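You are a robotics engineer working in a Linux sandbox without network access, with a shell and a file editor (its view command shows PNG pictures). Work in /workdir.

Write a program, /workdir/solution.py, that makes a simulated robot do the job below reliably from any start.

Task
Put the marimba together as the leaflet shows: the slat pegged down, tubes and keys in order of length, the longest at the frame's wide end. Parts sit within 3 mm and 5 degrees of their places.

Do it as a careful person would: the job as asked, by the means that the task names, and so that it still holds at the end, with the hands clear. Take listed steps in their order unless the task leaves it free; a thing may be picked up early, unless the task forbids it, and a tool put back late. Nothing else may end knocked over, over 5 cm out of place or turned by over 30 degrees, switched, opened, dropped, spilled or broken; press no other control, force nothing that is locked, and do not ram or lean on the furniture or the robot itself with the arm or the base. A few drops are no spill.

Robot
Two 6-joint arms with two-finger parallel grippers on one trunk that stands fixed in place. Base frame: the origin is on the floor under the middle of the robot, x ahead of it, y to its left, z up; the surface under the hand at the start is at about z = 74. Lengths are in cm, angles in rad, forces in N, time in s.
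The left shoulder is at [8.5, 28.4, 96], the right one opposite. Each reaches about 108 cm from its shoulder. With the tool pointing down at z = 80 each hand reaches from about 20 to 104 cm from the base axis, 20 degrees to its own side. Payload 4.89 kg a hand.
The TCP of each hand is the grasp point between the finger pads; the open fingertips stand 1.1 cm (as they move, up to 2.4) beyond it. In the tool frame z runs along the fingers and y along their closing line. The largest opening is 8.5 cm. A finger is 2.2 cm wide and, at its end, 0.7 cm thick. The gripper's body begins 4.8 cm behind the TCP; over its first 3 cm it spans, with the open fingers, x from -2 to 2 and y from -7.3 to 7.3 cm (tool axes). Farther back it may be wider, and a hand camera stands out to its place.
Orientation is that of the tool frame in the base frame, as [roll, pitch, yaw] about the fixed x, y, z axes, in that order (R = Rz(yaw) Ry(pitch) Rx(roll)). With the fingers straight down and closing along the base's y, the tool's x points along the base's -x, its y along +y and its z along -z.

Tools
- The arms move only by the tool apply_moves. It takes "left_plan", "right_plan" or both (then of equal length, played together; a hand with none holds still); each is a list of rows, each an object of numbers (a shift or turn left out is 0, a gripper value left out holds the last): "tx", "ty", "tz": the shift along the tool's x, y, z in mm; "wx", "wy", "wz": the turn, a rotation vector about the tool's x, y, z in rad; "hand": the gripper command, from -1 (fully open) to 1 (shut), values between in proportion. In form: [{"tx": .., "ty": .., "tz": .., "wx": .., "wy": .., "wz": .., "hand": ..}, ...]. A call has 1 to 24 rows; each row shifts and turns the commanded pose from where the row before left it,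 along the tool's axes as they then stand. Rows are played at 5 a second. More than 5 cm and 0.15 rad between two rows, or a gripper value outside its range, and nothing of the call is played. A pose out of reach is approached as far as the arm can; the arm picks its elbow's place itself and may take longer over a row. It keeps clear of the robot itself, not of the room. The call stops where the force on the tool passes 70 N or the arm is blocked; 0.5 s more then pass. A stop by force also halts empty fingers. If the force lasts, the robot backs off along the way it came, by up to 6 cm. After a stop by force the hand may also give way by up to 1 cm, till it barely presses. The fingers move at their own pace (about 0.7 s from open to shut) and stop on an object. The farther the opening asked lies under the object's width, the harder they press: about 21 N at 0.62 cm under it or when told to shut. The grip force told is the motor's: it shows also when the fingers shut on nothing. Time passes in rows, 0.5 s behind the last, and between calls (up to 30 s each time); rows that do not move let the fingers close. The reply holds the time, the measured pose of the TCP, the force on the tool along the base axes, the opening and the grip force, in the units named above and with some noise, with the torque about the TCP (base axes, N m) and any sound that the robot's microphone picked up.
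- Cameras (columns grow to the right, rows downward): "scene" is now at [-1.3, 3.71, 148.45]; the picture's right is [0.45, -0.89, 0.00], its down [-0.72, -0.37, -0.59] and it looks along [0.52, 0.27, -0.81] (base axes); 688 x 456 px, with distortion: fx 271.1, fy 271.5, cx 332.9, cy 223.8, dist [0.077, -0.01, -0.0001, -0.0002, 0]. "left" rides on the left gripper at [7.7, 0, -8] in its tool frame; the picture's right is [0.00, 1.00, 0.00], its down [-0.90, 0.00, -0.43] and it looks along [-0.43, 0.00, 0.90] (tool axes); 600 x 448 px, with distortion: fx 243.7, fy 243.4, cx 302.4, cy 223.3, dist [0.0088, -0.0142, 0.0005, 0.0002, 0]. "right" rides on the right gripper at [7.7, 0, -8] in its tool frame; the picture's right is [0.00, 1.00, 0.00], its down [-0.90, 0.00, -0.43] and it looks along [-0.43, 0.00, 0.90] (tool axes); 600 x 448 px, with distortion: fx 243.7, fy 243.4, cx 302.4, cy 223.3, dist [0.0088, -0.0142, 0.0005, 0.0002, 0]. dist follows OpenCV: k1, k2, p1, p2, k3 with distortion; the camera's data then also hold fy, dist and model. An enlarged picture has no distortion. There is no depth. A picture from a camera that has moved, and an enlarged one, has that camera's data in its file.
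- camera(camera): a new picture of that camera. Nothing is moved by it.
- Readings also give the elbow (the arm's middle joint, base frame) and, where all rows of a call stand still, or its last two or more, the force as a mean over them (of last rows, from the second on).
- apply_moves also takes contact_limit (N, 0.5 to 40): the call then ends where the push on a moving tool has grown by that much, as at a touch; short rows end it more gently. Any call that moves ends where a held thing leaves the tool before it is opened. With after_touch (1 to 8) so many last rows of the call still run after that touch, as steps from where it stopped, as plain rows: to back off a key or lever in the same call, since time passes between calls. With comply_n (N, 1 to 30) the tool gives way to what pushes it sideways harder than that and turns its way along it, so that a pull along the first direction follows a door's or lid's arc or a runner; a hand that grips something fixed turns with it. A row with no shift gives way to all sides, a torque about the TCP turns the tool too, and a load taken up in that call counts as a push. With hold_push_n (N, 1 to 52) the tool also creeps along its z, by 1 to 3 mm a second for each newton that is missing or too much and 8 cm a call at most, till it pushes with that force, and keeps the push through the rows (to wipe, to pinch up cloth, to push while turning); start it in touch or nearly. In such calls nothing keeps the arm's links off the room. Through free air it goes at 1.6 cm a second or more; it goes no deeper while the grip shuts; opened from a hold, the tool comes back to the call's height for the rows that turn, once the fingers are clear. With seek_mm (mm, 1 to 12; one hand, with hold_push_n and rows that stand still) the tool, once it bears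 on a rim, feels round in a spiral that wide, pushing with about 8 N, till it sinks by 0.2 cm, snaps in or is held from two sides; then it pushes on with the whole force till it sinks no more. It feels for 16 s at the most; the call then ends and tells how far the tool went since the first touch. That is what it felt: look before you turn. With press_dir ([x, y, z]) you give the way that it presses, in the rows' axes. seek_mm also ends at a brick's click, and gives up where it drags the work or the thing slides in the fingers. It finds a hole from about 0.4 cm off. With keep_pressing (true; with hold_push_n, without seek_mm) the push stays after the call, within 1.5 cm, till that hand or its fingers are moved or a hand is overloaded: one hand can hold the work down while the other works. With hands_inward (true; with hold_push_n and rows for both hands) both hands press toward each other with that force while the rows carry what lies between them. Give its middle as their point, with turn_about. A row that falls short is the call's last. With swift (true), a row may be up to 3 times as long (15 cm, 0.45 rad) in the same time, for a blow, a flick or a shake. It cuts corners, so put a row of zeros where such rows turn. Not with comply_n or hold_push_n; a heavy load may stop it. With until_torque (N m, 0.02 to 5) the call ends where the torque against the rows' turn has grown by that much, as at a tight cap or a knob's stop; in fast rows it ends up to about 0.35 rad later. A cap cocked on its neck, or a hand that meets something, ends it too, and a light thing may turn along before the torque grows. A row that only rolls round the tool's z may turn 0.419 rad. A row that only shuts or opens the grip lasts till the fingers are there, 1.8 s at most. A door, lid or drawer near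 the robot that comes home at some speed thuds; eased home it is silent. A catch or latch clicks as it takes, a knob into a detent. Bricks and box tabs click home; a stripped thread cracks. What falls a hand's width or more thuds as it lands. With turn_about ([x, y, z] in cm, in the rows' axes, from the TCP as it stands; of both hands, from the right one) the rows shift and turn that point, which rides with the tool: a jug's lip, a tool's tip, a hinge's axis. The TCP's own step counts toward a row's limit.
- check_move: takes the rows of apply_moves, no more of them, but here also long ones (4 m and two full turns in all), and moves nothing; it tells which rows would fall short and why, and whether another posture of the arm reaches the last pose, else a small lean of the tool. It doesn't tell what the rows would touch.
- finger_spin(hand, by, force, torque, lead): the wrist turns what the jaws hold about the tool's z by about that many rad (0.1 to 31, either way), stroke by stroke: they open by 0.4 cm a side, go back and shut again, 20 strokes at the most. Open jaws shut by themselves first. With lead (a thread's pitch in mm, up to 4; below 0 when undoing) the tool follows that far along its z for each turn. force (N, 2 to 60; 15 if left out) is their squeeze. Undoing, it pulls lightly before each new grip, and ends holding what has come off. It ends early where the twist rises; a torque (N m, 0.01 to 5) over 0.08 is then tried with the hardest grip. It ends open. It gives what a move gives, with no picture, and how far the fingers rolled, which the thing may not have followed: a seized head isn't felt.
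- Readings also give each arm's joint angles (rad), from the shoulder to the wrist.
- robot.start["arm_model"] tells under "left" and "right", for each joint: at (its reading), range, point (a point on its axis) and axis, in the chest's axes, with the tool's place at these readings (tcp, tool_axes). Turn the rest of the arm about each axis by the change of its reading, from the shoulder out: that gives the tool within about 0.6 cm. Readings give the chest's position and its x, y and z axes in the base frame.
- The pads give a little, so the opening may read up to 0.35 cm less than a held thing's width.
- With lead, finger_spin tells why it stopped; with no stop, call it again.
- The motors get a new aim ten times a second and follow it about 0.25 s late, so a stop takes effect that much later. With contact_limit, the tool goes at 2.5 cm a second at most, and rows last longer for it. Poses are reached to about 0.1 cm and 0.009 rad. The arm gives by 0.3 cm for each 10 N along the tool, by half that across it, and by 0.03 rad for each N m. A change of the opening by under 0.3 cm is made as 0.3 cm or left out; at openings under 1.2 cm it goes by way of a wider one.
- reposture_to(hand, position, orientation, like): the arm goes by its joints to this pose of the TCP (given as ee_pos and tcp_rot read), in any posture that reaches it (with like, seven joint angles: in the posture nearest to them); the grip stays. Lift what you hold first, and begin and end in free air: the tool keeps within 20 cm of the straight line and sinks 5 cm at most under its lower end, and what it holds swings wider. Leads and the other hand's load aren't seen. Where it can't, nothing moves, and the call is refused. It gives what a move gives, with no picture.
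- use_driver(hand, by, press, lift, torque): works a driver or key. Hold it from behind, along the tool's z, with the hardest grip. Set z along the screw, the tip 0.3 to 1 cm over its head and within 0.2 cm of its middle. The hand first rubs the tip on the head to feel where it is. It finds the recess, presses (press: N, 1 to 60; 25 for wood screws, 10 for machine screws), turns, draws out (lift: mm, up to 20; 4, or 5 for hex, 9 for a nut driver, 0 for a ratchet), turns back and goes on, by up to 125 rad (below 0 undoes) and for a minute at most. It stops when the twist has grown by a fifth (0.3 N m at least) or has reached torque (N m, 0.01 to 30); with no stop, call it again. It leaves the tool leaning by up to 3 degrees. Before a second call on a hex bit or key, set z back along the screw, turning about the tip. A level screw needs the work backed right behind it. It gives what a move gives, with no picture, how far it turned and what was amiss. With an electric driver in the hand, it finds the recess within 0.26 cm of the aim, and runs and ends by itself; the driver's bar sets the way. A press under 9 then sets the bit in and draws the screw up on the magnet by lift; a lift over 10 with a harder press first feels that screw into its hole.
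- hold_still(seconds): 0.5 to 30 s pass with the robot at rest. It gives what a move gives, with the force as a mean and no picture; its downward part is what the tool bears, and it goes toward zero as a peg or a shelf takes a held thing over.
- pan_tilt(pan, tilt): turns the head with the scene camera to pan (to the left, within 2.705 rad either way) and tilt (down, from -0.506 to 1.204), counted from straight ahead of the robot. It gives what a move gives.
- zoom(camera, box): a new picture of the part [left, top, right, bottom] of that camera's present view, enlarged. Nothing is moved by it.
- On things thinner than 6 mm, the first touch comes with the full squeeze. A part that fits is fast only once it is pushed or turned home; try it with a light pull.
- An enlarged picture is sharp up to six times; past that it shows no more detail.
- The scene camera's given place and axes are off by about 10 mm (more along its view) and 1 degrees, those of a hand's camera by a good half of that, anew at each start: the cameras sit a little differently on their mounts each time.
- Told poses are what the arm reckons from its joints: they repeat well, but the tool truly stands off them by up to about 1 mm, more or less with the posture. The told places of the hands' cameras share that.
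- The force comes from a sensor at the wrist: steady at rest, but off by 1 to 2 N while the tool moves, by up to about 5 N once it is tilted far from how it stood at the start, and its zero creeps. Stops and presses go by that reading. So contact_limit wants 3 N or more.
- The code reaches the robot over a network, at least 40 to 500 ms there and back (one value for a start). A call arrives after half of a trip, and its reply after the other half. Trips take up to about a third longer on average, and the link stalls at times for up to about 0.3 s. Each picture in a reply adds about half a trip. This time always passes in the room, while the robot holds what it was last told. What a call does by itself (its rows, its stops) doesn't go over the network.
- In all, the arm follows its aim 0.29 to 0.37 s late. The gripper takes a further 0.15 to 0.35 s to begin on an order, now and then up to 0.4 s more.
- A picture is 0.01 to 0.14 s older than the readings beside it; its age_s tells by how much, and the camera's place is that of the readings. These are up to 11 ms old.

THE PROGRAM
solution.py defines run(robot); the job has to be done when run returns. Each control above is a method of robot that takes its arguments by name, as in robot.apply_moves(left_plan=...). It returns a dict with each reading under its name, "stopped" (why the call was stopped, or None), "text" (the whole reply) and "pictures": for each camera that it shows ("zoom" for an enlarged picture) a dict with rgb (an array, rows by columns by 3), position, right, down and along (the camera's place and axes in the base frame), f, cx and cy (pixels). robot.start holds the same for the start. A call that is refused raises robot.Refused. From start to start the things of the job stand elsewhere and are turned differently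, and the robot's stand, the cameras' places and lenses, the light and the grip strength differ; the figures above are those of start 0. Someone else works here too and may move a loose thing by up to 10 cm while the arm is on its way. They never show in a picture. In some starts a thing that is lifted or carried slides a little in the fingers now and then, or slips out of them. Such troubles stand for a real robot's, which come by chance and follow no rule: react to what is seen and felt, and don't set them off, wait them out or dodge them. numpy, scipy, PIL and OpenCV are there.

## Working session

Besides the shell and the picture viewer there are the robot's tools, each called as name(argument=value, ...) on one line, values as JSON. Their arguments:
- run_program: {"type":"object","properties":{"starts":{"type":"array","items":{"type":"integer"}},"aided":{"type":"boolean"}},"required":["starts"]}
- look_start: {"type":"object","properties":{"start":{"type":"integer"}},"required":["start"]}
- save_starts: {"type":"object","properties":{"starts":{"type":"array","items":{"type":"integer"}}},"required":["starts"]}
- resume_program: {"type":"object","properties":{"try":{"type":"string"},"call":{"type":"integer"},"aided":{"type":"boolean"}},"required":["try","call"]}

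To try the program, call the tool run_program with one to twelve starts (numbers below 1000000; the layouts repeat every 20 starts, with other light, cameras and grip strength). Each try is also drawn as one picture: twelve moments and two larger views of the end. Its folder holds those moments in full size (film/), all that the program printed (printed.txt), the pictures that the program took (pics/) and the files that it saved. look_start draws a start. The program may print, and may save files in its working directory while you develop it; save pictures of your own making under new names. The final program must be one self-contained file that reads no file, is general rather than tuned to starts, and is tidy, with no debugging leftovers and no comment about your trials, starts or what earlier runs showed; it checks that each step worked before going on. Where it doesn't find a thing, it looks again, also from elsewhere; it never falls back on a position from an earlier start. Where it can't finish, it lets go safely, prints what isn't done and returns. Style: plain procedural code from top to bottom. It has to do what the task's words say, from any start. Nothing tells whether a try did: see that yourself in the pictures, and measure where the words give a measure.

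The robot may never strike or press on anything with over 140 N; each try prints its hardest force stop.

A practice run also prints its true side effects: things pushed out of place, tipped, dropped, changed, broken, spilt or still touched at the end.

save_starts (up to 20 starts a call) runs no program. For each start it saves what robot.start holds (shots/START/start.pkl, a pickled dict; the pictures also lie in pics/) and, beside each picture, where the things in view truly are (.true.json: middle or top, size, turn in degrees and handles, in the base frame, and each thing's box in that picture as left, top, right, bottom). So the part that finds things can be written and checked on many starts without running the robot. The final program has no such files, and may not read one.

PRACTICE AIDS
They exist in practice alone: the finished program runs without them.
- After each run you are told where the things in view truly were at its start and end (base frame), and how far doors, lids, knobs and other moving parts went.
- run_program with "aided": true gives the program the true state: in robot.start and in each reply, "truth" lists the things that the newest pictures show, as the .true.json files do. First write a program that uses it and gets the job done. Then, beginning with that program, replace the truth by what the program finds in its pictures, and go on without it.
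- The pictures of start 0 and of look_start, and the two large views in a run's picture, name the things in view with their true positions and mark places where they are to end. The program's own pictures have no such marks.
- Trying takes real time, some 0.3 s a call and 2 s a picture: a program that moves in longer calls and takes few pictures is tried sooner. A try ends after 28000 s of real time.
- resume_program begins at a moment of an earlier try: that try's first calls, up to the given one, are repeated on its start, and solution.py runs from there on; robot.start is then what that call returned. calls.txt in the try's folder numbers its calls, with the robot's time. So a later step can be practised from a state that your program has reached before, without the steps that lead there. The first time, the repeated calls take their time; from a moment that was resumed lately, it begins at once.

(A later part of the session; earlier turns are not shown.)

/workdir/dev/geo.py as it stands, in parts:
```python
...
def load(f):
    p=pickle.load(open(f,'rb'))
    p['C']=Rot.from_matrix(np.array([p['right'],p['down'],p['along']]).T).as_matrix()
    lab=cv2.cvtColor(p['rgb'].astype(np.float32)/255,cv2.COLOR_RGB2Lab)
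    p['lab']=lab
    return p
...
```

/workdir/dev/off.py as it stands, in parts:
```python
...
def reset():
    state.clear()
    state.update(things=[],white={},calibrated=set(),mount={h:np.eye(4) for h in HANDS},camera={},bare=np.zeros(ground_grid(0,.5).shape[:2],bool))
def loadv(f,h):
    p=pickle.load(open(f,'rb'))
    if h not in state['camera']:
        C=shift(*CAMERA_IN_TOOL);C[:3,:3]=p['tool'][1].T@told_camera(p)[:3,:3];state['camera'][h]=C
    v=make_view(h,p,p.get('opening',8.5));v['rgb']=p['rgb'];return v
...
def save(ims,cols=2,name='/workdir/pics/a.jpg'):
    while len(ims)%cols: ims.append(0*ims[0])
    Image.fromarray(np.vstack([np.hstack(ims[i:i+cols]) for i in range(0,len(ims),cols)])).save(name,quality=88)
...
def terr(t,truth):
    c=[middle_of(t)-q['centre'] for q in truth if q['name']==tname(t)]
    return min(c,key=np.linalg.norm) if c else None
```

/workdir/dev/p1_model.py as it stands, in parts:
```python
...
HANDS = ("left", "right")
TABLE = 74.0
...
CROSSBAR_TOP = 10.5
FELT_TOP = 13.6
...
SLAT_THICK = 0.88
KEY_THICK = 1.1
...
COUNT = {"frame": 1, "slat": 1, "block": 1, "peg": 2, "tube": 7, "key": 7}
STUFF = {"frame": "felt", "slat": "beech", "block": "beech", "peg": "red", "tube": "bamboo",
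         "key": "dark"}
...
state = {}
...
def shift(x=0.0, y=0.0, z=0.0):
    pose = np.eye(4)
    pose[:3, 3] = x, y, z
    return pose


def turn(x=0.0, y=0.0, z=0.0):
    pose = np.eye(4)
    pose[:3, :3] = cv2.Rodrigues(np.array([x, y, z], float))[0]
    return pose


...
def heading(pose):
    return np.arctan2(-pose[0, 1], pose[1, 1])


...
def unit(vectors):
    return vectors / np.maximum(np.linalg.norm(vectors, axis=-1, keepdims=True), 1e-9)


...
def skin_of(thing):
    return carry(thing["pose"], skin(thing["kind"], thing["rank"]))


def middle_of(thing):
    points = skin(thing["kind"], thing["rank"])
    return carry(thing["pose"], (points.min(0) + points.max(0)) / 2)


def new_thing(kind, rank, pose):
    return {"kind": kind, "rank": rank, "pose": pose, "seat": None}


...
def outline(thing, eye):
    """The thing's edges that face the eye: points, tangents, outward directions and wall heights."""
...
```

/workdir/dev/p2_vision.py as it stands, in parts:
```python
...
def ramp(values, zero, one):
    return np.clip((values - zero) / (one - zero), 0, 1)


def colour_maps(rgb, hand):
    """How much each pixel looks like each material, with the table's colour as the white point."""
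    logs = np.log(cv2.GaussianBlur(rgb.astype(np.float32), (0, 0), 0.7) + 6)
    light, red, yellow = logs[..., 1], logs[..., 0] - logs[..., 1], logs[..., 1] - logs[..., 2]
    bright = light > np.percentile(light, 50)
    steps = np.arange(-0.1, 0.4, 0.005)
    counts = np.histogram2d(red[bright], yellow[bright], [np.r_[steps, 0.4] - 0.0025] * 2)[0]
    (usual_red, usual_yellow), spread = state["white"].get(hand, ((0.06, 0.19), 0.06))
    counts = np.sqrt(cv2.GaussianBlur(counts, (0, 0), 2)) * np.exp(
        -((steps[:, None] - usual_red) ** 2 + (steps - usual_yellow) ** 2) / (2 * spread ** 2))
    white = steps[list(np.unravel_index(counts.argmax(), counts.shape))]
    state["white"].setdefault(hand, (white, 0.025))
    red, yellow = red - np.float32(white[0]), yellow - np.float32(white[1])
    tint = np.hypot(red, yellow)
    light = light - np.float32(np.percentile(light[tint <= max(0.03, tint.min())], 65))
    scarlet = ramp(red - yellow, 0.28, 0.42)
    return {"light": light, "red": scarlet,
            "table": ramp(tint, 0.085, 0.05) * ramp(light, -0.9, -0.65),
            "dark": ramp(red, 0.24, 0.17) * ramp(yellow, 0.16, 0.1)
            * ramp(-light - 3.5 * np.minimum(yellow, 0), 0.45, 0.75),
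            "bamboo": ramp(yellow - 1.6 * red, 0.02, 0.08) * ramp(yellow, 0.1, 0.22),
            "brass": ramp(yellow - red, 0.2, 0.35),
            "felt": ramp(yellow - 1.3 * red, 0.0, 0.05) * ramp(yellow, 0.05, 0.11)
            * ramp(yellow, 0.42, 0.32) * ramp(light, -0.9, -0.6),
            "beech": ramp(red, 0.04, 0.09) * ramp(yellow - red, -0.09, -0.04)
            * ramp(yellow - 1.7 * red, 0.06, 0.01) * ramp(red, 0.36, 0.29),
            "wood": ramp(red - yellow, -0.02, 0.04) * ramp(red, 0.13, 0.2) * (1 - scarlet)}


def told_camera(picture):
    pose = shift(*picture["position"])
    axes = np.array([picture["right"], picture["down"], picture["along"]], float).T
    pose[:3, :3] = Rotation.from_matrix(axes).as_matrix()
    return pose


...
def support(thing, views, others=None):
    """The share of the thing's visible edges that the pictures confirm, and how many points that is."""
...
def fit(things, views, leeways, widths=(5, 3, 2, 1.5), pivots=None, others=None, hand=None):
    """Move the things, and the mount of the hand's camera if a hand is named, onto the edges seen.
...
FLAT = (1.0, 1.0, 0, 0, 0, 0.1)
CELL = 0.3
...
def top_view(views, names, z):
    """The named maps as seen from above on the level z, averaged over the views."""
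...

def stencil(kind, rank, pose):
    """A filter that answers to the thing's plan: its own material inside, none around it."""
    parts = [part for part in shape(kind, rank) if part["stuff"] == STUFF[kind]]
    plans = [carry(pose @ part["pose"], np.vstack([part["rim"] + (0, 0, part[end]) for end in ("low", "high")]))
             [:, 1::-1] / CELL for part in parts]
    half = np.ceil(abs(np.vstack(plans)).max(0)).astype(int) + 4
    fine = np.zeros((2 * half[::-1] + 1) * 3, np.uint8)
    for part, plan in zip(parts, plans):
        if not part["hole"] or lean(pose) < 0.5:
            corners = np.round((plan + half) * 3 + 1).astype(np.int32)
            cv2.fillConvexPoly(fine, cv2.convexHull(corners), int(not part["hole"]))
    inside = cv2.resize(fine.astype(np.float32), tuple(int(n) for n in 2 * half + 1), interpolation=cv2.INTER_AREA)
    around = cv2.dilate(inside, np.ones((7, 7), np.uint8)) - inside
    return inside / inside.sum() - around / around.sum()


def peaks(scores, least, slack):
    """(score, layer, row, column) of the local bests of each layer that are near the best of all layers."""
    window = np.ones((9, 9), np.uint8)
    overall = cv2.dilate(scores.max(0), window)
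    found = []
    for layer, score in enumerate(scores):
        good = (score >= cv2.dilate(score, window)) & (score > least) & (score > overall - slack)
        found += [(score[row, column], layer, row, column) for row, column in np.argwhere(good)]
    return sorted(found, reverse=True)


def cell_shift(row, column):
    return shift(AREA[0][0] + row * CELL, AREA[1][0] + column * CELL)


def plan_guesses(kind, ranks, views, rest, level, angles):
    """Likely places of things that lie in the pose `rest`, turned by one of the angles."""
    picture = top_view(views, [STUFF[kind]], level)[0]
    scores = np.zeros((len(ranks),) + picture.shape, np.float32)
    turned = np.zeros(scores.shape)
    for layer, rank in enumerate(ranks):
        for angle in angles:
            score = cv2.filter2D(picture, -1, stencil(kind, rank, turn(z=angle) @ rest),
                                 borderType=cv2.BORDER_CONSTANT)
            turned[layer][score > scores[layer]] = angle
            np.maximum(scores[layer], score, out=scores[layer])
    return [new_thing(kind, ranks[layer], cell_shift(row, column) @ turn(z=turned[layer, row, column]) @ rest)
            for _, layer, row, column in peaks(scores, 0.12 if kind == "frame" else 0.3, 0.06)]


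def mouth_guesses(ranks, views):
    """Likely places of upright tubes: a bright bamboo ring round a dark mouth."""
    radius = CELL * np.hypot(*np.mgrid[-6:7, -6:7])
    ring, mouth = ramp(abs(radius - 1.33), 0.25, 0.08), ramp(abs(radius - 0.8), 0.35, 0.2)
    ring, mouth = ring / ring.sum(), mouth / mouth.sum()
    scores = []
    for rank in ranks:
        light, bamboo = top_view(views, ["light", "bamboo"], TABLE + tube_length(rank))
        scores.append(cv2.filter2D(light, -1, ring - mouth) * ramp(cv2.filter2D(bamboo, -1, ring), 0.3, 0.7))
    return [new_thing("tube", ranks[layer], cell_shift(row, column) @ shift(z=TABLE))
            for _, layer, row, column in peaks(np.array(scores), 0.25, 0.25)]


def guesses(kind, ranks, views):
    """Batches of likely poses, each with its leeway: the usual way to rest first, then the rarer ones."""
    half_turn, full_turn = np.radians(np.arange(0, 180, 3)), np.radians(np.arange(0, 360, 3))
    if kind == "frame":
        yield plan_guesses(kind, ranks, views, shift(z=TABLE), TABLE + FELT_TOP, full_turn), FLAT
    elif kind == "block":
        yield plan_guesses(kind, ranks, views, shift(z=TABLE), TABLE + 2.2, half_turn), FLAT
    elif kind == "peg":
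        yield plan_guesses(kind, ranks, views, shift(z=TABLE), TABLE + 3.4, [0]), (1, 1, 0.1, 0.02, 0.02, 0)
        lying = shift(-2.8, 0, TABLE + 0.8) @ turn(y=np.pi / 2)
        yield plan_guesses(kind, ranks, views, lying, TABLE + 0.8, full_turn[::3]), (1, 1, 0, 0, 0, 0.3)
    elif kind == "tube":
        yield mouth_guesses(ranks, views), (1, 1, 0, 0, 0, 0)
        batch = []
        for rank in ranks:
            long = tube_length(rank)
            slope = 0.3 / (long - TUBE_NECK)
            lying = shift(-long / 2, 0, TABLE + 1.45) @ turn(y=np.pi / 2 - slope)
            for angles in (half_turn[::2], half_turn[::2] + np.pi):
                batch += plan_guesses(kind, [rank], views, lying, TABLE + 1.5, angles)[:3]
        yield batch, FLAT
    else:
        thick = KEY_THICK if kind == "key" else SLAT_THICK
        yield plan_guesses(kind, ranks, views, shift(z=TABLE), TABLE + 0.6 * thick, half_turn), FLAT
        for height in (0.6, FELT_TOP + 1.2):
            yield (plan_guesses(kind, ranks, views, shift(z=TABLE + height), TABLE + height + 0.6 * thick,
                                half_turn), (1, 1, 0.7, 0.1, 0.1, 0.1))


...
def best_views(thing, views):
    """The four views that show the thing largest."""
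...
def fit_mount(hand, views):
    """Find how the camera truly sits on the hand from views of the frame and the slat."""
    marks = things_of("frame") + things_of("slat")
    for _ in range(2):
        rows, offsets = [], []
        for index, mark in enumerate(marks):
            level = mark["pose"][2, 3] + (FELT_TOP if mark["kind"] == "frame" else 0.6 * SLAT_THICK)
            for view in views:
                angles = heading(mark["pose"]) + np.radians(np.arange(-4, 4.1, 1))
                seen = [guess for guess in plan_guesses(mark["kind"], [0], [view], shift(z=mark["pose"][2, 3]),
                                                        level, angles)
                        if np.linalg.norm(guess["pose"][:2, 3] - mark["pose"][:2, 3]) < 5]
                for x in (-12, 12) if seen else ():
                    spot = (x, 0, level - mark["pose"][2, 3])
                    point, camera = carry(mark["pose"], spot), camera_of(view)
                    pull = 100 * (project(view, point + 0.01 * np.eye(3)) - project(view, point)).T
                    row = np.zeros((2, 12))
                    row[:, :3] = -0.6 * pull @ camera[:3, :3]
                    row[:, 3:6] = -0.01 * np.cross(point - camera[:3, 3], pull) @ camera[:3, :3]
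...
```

View /workdir/pics/a.jpg

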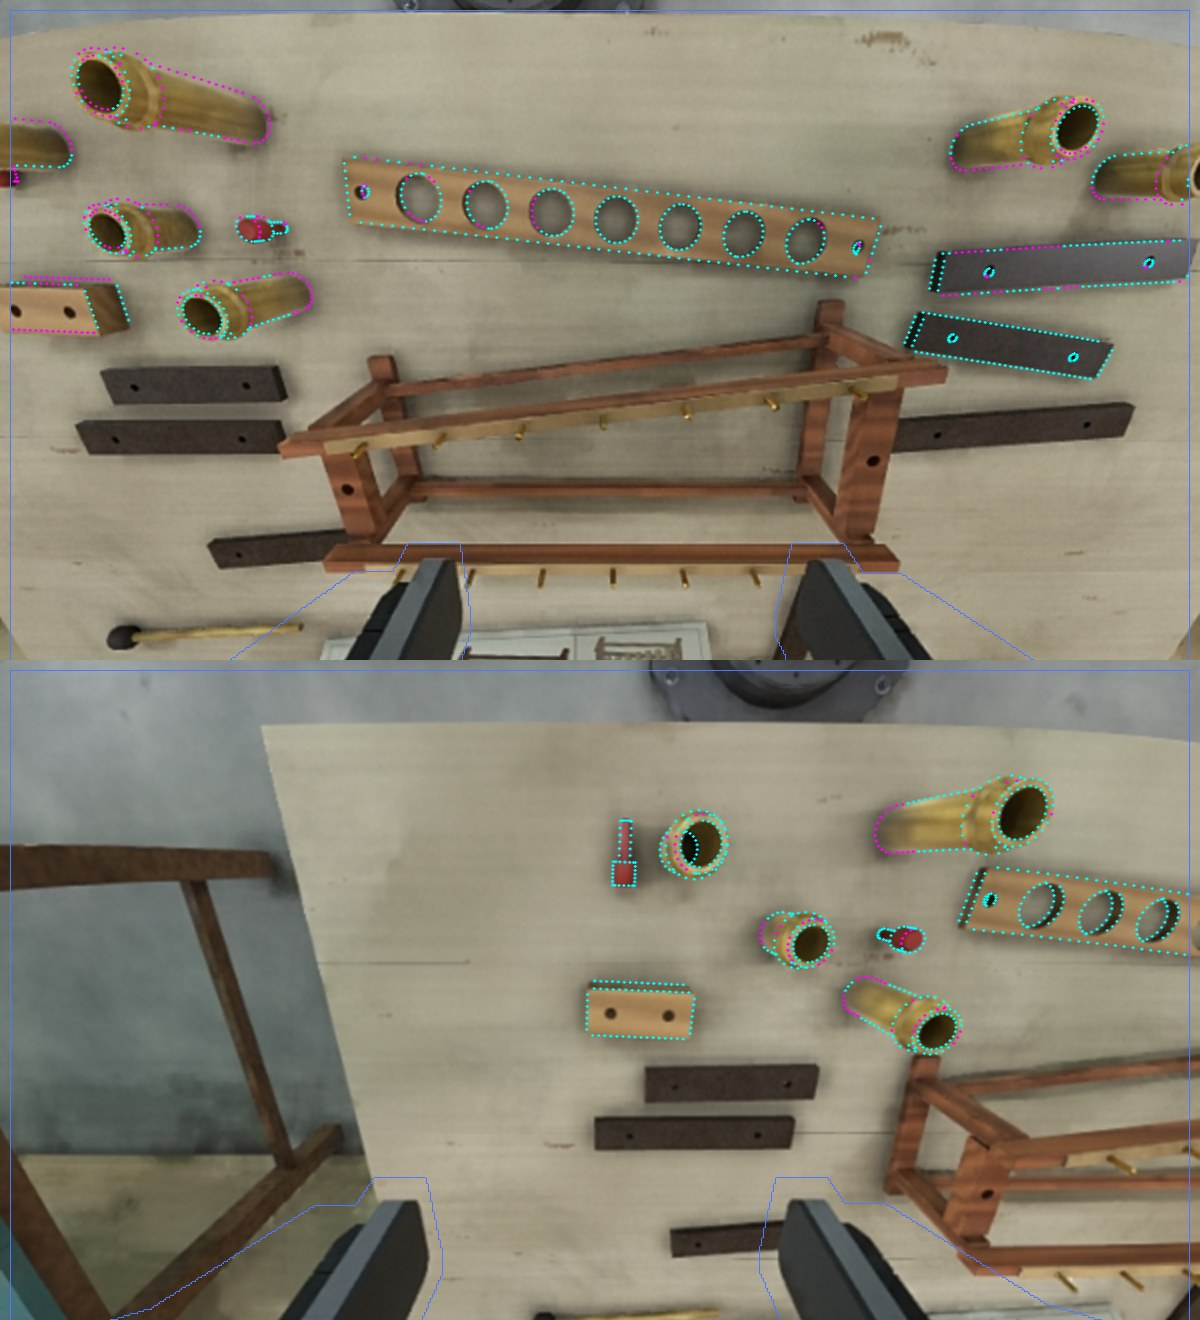

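```bash
cd /workdir/dev; cat > t2.py <<'E'
exec(open('/workdir/dev/off.py').read())
ims=[]
for s,h,k in((17,'right','u3'),(0,'left','u1'),(5,'right','u1'),(13,'left','u0'),(18,'left','u1'),(2,'right','u0')):
    reset();d=f'/workdir/runs/007_start{s}/'
    v=loadv(d+f'c{h}0.pkl',h);v=loadv(d+f'{k[0]}{h}{k[1]}.pkl',h);m=v['maps']
    a=np.dstack([m['wood'],m['felt'],m['dark']]);b=np.dstack([m['beech'],m['bamboo'],m['table']])
    ims+=[v['rgb'],(a*255).astype(np.uint8),(b*255).astype(np.uint8)]
ims=[cv2.resize(i[:380],None,fx=.8,fy=.8,interpolation=cv2.INTER_AREA) for i in ims]
save(ims,3)
E
python3 t2.py
```

```text
(no output)
```

View /workdir/pics/a.jpg

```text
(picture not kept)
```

```bash
cd /workdir/dev; python3 - <<'E'
import re
s=open('p1_model.py').read()
s=s.replace('STUFF = {"frame": "felt",','STUFF = {"frame": "wood",')
open('p1_model.py','w').write(s)
s=open('p2_vision.py').read()
s=s.replace('''            "felt": ramp(yellow - 1.3 * red, 0.0, 0.05) * ramp(yellow, 0.05, 0.11)
            * ramp(yellow, 0.42, 0.32) * ramp(light, -0.9, -0.6),
''','''            "felt": ramp(yellow - red, -0.02, 0.03) * ramp(yellow, 0.05, 0.11) * ramp(light, -1.0, -0.7),
''')
open('p2_vision.py','w').write(s)
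E
cat > t2.py <<'E'
exec(open('/workdir/dev/off.py').read())
s=17
reset();d=f'/workdir/runs/007_start{s}/';truth=pickle.load(open(d+'truth.pkl','rb'))
V=[loadv(d+f'{c}{h}{k}.pkl',h) for h in HANDS for c in 'cu' for k in range(4)]
state['mount']['left']=shift(-.73,-.44,-.72)@turn(.00154,.00974,-.00851);state['mount']['right']=shift(.04,.07,-.19)@turn(-.00816,.00463,.00194);state['calibrated']={'left','right'}
b,l=next(guesses('frame',[0],V[:1]))
for g in b[:6]:
    e=terr(g,truth);fit([g],V[:1],[FLAT],(6,4,2.5,1.5));print('frame',e,np.degrees(heading(g['pose'])),terr(g,truth),support(g,V[:1]))
b,l=next(guesses('key',list(range(7)),V))
print(len(b))
for g in b[:25]:
    e=middle_of(g);c=best_views(g,V);fit([g],c,[FLAT],(6,4,2.5,1.5));print('key',g['rank'],e,terr(g,truth),support(g,c),[round(support(g,[v])[0],2) for v in c])
T=top_view(V,['wood','table','dark'],74.6)
save([cv2.resize((np.dstack(T)*255).astype(np.uint8),None,fx=2,fy=2)],1)
E
python3 t2.py
```

```text
frame [-1.4   2.4  -0.08] -87.22825410484651 [-1.29  2.24 -0.08] (0.15708245596735587, 867)
frame [-1.1  -1.8  -0.08] -88.45073844216091 [-0.58 -2.15 -0.08] (0.16785267979648127, 874)
frame [-1.4   6.   -0.08] -85.93112571638781 [-0.82  6.29 -0.08] (0.21929108524083435, 911)
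frame [-6.5  -6.3  -0.08] -87.57322277051102 [-6.67 -6.4  -0.08] (0.09244365094787922, 975)
frame [-6.5  -2.4  -0.08] -86.19159069185183 [-6.3  -2.75 -0.08] (0.19732833237490605, 975)
frame [ -1.7  -10.8   -0.08] -87.7604388089642 [ -1.51 -10.52  -0.08] (0.06188273262719199, 921)
297
key 0 [47.   50.6  74.55] [-13.83  -0.68   0.05] (0.6158983161134362, 448) [0.61, 0.67, 0.56, 0.63]
key 1 [47.   50.6  74.55] [-0.05  0.    0.05] (0.9164979329364016, 424) [0.96, 0.82, 0.92, 0.98]
key 0 [ 15.8  -19.    74.55] [-45.62 -70.2    0.05] (0.15909571114874563, 234) [0.0, 0.0, 0.18, 0.14]
key 1 [ 15.8  -19.6   74.55] [-31.83 -70.4    0.05] (0.15761373629152534, 223) [0.0, 0.0, 0.17, 0.14]
key 2 [ 15.8  -19.6   74.55] [-71.12 -56.2    0.05] (0.156443833981121, 216) [0.0, 0.0, 0.17, 0.14]
key 3 [53.3  48.5  74.55] [-8.68 71.67  0.05] (0.6448018352606317, 429) [0.69, 0.59, 0.65, 0.66]
key 3 [ 15.8  -20.5   74.55] [-46.92   2.1    0.05] (0.15553926698573226, 208) [0.0, 0.0, 0.17, 0.15]
key 4 [15.8  47.   74.55] [-38.38  -1.99   0.05] (0.24610048945411026, 167) [0.0, 0.0, 0.3, 0.21]
key 0 [15.8  46.1  74.55] [-45.79  -5.2    0.05] (0.26099324415304836, 201) [0.0, 0.0, 0.33, 0.21]
key 3 [15.8  46.7  74.55] [-47.1   69.47   0.05] (0.2638215880605661, 175) [0.0, 0.0, 0.36, 0.21]
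key 1 [15.8  46.4  74.55] [-31.99  -4.96   0.05] (0.27312574767136655, 188) [0.0, 0.0, 0.36, 0.22]
key 5 [46.7  53.   74.55] [-27.41  68.88   0.05] (0.4599384145103881, 364) [0.39, 0.39, 0.55, 0.5]
key 2 [15.8  47.   74.55] [-71.29   9.64   0.05] (0.2642333916609292, 182) [0.0, 0.0, 0.36, 0.21]
key 5 [15.8  46.7  74.55] [-59.19  62.79   0.05] (0.2285200740005714, 158) [0.0, 0.0, 0.32, 0.18]
key 1 [15.8  44.6  74.55] [-31.99  -5.68   0.05] (0.26100222218487024, 187) [0.0, 0.0, 0.32, 0.23]
key 2 [15.8  45.2  74.55] [-71.29   9.03   0.05] (0.2561829999986011, 180) [0.0, 0.0, 0.32, 0.22]
key 6 [46.7  53.6  74.55] None (0.3792694786719577, 348) [0.34, 0.24, 0.48, 0.46]
key 4 [ 15.8  -20.8   74.55] [-38.22 -69.4    0.05] (0.15423147003018783, 201) [0.0, 0.0, 0.16, 0.14]
key 2 [47.   49.7  74.55] [-39.32  13.78   0.05] (0.6875543941139294, 417) [0.92, 0.61, 0.69, 0.59]
key 6 [15.8  47.   74.55] None (0.24613267238149195, 151) [0.0, 0.0, 0.3, 0.21]
key 4 [46.7  52.7  74.55] [-6.57  3.71  0.05] (0.4415937638085124, 379) [0.3, 0.32, 0.58, 0.53]
key 5 [ 15.8  -21.7   74.55] [-59.02  -5.6    0.05] (0.1538030356289913, 193) [0.0, 0.0, 0.16, 0.14]
key 3 [47.   49.1  74.55] [-15.06  72.36   0.05] (0.5706699653997271, 412) [0.69, 0.5, 0.58, 0.54]
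key 3 [46.7  52.1  74.55] [-15.23  74.43   0.05] (0.4408706082287339, 394) [0.31, 0.3, 0.57, 0.55]
key 6 [ 15.8  -22.    74.55] None (0.15392293302657298, 185) [0.0, 0.0, 0.16, 0.14]
```

View /workdir/pics/a.jpg

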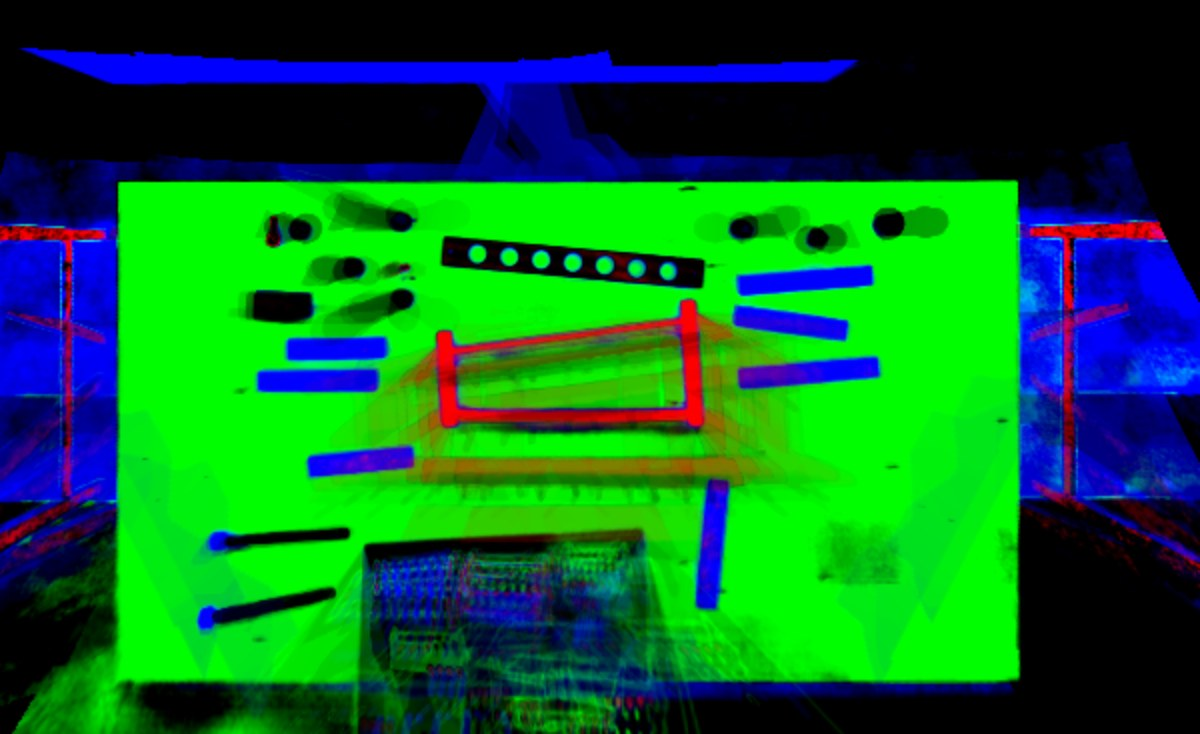

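```bash
cd /workdir/dev; python3 - <<'E'
s=open('p1_model.py').read()
s=s.replace('STUFF = {"frame": "wood",','STUFF = {"frame": "frame",')
open('p1_model.py','w').write(s)
s=open('p2_vision.py').read()
a=s.index('    return {"light": light, "red": scarlet,');b=s.index('def told_camera')
s=s[:a]+'''    felt = ramp(yellow - red, -0.02, 0.03) * ramp(yellow, 0.05, 0.11) * ramp(light, -1.0, -0.7)
    wood = ramp(red - yellow, -0.02, 0.04) * ramp(red, 0.13, 0.2) * (1 - scarlet)
    return {"light": light, "red": scarlet, "felt": felt, "wood": wood,
            "frame": np.minimum(felt + wood, 1),
            "table": ramp(tint, 0.085, 0.05) * ramp(light, -0.9, -0.65),
            "dark": ramp(red, 0.26, 0.19) * ramp(yellow, 0.17, 0.11)
            * ramp(-light - 3.5 * np.minimum(yellow, 0), 0.45, 0.75),
            "bamboo": ramp(yellow - 1.6 * red, 0.02, 0.08) * ramp(yellow, 0.1, 0.22),
            "brass": ramp(yellow - red, 0.2, 0.35),
            "beech": ramp(red, 0.04, 0.09) * ramp(yellow - red, -0.09, -0.04)
            * ramp(yellow - 1.7 * red, 0.06, 0.01) * ramp(red, 0.36, 0.29)}


'''+s[b:]
a=s.index('def stencil');b=s.index('def peaks')
s=s[:a]+'''def stencils(thing, levels):
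    """For each level a filter that answers to the thing's plan: plus inside its edges, minus outside."""
    edge = outline(thing, np.array([0, 0, 1e5]))
    out = unit(edge["out"][:, :2])
    share = edge["share"] * np.where(edge["hole"], 0.1, 1) * (edge["stuff"] != "brass")
    nearest = abs(edge["point"][:, 2:] - levels).argmin(1)
    half = np.ceil(abs(edge["point"][:, :2]).max(0) / CELL).astype(int) + 4
    filters = np.zeros((len(levels), *(2 * half + 1)), np.float32)
    for step in (-0.45, -0.25, 0.35, 0.6):
        row, column = np.round((edge["point"][:, :2] + step * out) / CELL + half).astype(int).T
        np.add.at(filters, (nearest, row, column), np.sign(step) * share / share.sum() / 4)
    return filters


'''+s[b:]
a=s.index('def plan_guesses');b=s.index('def mouth_guesses')
s=s[:a]+'''def plan_guesses(kind, ranks, views, rest, angles):
    """Likely places of things that lie in the pose `rest`, turned by one of the angles."""
    if kind == "frame":
        levels = rest[2, 3] + np.array([CROSSBAR_TOP, FELT_TOP]) - 0.8
    else:
        levels = skin_of(new_thing(kind, ranks[0], rest))[:, 2:].max(0) - (1.8 if kind == "tube" else 0.5)
    pictures = [np.subtract(*top_view(views, [STUFF[kind], "table"], level)) for level in levels]
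    scores = np.zeros((len(ranks),) + pictures[0].shape, np.float32)
    turned = np.zeros(scores.shape)
    for layer, rank in enumerate(ranks):
        for angle in angles:
            filters = stencils(new_thing(kind, rank, turn(z=angle) @ rest), levels)
            score = sum(cv2.filter2D(picture, -1, stencil, borderType=cv2.BORDER_CONSTANT)
                        for picture, stencil in zip(pictures, filters))
            turned[layer][score > scores[layer]] = angle
            np.maximum(scores[layer], score, out=scores[layer])
    return [new_thing(kind, ranks[layer], cell_shift(row, column) @ turn(z=turned[layer, row, column]) @ rest)
            for _, layer, row, column in peaks(scores, 0.15, 0.05)]


'''+s[b:]
s=s.replace('shift(z=TABLE), TABLE + FELT_TOP, full_turn)','shift(z=TABLE), full_turn)').replace('shift(z=TABLE), TABLE + 2.2, half_turn)','shift(z=TABLE), half_turn)')
s=s.replace('shift(z=TABLE), TABLE + 3.4, [0])','shift(z=TABLE), [0])').replace('lying, TABLE + 0.8, full','lying, full').replace('lying, TABLE + 1.5, angles','lying, angles')
s=s.replace('''        thick = KEY_THICK if kind == "key" else SLAT_THICK
        yield plan_guesses(kind, ranks, views, shift(z=TABLE), TABLE + 0.6 * thick, half_turn), FLAT
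        for height in (0.6, FELT_TOP + 1.2):
            yield (plan_guesses(kind, ranks, views, shift(z=TABLE + height), TABLE + height + 0.6 * thick,
                                half_turn), (1, 1, 0.7, 0.1, 0.1, 0.1))''','''        yield plan_guesses(kind, ranks, views, shift(z=TABLE), half_turn), FLAT
        for height in (0.6, FELT_TOP + 1.2):
            yield plan_guesses(kind, ranks, views, shift(z=TABLE + height), half_turn), (1, 1, 0.7, 0.1, 0.1, 0.1)''')
s=s.replace('''shift(z=mark["pose"][2, 3]),
                                                        level, angles)''','''shift(z=mark["pose"][2, 3]), angles)''')
open('p2_vision.py','w').write(s)
E
python3 t2.py | cut -c1-110 | head -24
```

```text
frame [ 1.6  -2.4  -0.08] -85.95073383412205 [ 1.17 -2.13 -0.08] (0.22736096906196748, 806)
frame [10.9  11.1  -0.08] -174.0060171939406 [10.6  11.18 -0.08] (0.18089971231310303, 756)
frame [11.2   9.   -0.08] 6.7118541412917825 [10.94  8.95 -0.08] (0.16244758958172362, 859)
frame [12.7  -3.6  -0.08] -174.3807003139377 [12.51 -3.95 -0.08] (0.23871708665492128, 920)
frame [ 1.3   3.   -0.08] -89.02154141743189 [ 0.57  2.42 -0.08] (0.2506016350545967, 819)
frame [12.4  -1.8  -0.08] -173.79552885746546 [12.32 -1.74 -0.08] (0.13629178780120527, 992)
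1664
key 0 [ 61.4  -42.1   74.55] [  0.49 -93.07   0.05] (0.1111869745722898, 528) [0.07, 0.15, 0.14, 0.1]
key 0 [59.3  72.2  74.55] [-1.01 20.88  0.05] (0.11598978953462005, 485) [0.14, 0.13, 0.14, 0.04]
key 1 [41.9  49.7  74.55] [-4.78 -1.    0.05] (0.1311806448699243, 521) [0.11, 0.11, 0.18, 0.12]
key 2 [41.6  44.9  74.55] [-44.88   8.09   0.05] (0.26799334943862935, 495) [0.24, 0.35, 0.25, 0.26]
key 0 [42.5  58.1  74.55] [-18.73   6.62   0.05] (0.11732838577877786, 395) [0.17, 0.08, 0.12, 0.12]
key 2 [41.9  47.6  74.55] [-44.39  10.97   0.05] (0.0963637587050788, 513) [0.04, 0.14, 0.08, 0.12]
key 0 [ 74.   -25.9   74.55] [ 13.28 -76.81   0.05] (0.1151304159919631, 459) [0.13, 0.17, 0.07, 0.09]
key 6 [ 65.9  -23.8   74.55] None (0.16388205701784125, 367) [0.19, 0.19, 0.14, 0.14]
key 0 [ 74.3  -30.1   74.55] [ 13.6  -81.4    0.05] (0.08781055200279901, 531) [0.08, 0.13, 0.09, 0.05]
key 6 [ 65.9  -20.2   74.55] None (0.13512282502386264, 368) [0.18, 0.17, 0.14, 0.06]
key 6 [ 65.9  -22.    74.55] None (0.16399221720474022, 368) [0.21, 0.2, 0.12, 0.13]
key 1 [ 41.9  -51.1   74.55] [  -4.89 -101.54    0.05] (0.04128646908768036, 298) [0.0, 0.0, 0.01, 0.07]
key 2 [ 41.6  -51.1   74.55] [-44.76 -87.97   0.05] (0.04776866849984795, 257) [0.0, 0.0, 0.0, 0.08]
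key 3 [ 41.   -51.1   74.55] [-21.04 -28.14   0.05] (0.04775510156386085, 265) [0.0, 0.0, 0.01, 0.08]
key 0 [ 42.5  -51.1   74.55] [ -18.17 -101.94    0.05] (0.03950115032788385, 323) [0.0, 0.0, 0.01, 0.07]
key 4 [ 40.4  -51.1   74.55] [-12.87 -99.34   0.05] (0.04946476363568471, 250) [0.0, 0.0, 0.02, 0.07]
key 5 [ 39.8  -51.1   74.55] [-34.19 -34.64   0.05] (0.04774219983505333, 239) [0.0, 0.0, 0.01, 0.07]
```

```bash
cd /workdir/dev; sed -i 's/np.sign(step) \* share \/ share.sum() \/ 4/-np.sign(step) * share \/ share.sum() \/ 4/' p2_vision.py; python3 t2.py | cut -c1-110 | head -28
```

```text
frame [ 0.4  -0.3  -0.08] -85.95894149394614 [ 0.01  0.1  -0.08] (0.9343775911196531, 837)
frame [-5.9  -0.9  -0.08] 87.9223379613007 [-5.28 -0.75 -0.08] (0.1397198361444616, 1017)
frame [-1.1  -3.9  -0.08] 87.60040902374381 [-1.29 -4.11 -0.08] (0.16380093601125204, 915)
frame [ -0.8  -12.6   -0.08] -84.74359566643264 [ -0.47 -12.86  -0.08] (0.06684664134229133, 887)
frame [ 0.7  -3.6  -0.08] -85.93309323564301 [ 0.42 -3.09 -0.08] (0.23652689963991702, 851)
frame [-2.9   0.3  -0.08] 99.34010303458301 [-2.59 -0.19 -0.08] (0.21294034351739496, 905)
1541
key 1 [47.   50.6  74.55] [-0.05  0.    0.05] (0.9164979329364016, 424) [0.96, 0.82, 0.92, 0.98]
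key 3 [ 62.   -22.6   74.55] [-0.11  0.07  0.05] (0.9304550608589564, 419) [0.99, 1.0, 0.91, 0.84]
key 4 [53.3  48.5  74.55] [-0.15  0.02  0.05] (0.959639082189562, 402) [0.99, 0.99, 0.89, 0.96]
key 6 [ 57.2  -19.6   74.55] None (0.8860642833026902, 372) [1.0, 0.98, 0.81, 0.78]
key 0 [60.8  51.2  74.55] [ 0.   -0.03  0.05] (0.9496160153689053, 478) [1.0, 1.0, 0.92, 0.89]
key 5 [ 74.   -16.    74.55] [-0.12  0.06  0.05] (0.9609644502169049, 447) [1.0, 0.93, 0.96, 0.95]
key 3 [53.3  48.5  74.55] [-8.68 71.67  0.05] (0.6448018352606317, 429) [0.69, 0.59, 0.65, 0.66]
key 6 [46.7  53.3  74.55] None (0.3792981229161212, 348) [0.34, 0.24, 0.48, 0.46]
key 5 [46.7  53.   74.55] [-27.41  68.88   0.05] (0.4598763056071862, 364) [0.39, 0.39, 0.55, 0.5]
key 4 [46.7  52.4  74.55] [-6.57  3.71  0.05] (0.4417670511121011, 379) [0.3, 0.32, 0.58, 0.53]
key 4 [47.   48.8  74.55] [-6.32  0.66  0.05] (0.562180530984971, 408) [0.65, 0.5, 0.59, 0.52]
key 6 [ 62.   -24.1   74.55] None (0.5578172339009234, 368) [0.64, 0.6, 0.54, 0.46]
key 5 [47.   48.5  74.55] [-27.08  64.88   0.05] (0.5417504383293829, 396) [0.6, 0.48, 0.56, 0.53]
key 6 [60.5  54.5  74.55] None (0.4753277793518933, 371) [0.5, 0.51, 0.48, 0.42]
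key 6 [47.   47.9  74.55] None (0.4736409685183265, 383) [0.57, 0.42, 0.46, 0.46]
key 5 [60.5  53.9  74.55] [-13.64  69.89   0.05] (0.47389162900944826, 388) [0.5, 0.54, 0.44, 0.43]
key 4 [60.5  53.3  74.55] [7.21 4.66 0.05] (0.5098644838312035, 404) [0.58, 0.56, 0.47, 0.44]
key 2 [86.6  36.8  74.55] [0.05 0.11 0.05] (0.8705558301146719, 475) [0.52, 0.99, 0.98, 0.97]
key 6 [ 62.   -20.8   74.55] None (0.5431840994623824, 367) [0.57, 0.61, 0.49, 0.51]
key 1 [86.3  36.8  74.55] [ 39.69 -14.12   0.05] (0.6513239738840927, 486) [0.46, 0.73, 0.69, 0.69]
key 3 [87.2  36.5  74.55] [24.65 59.28  0.05] (0.7017247542813341, 458) [0.41, 0.79, 0.8, 0.77]
```

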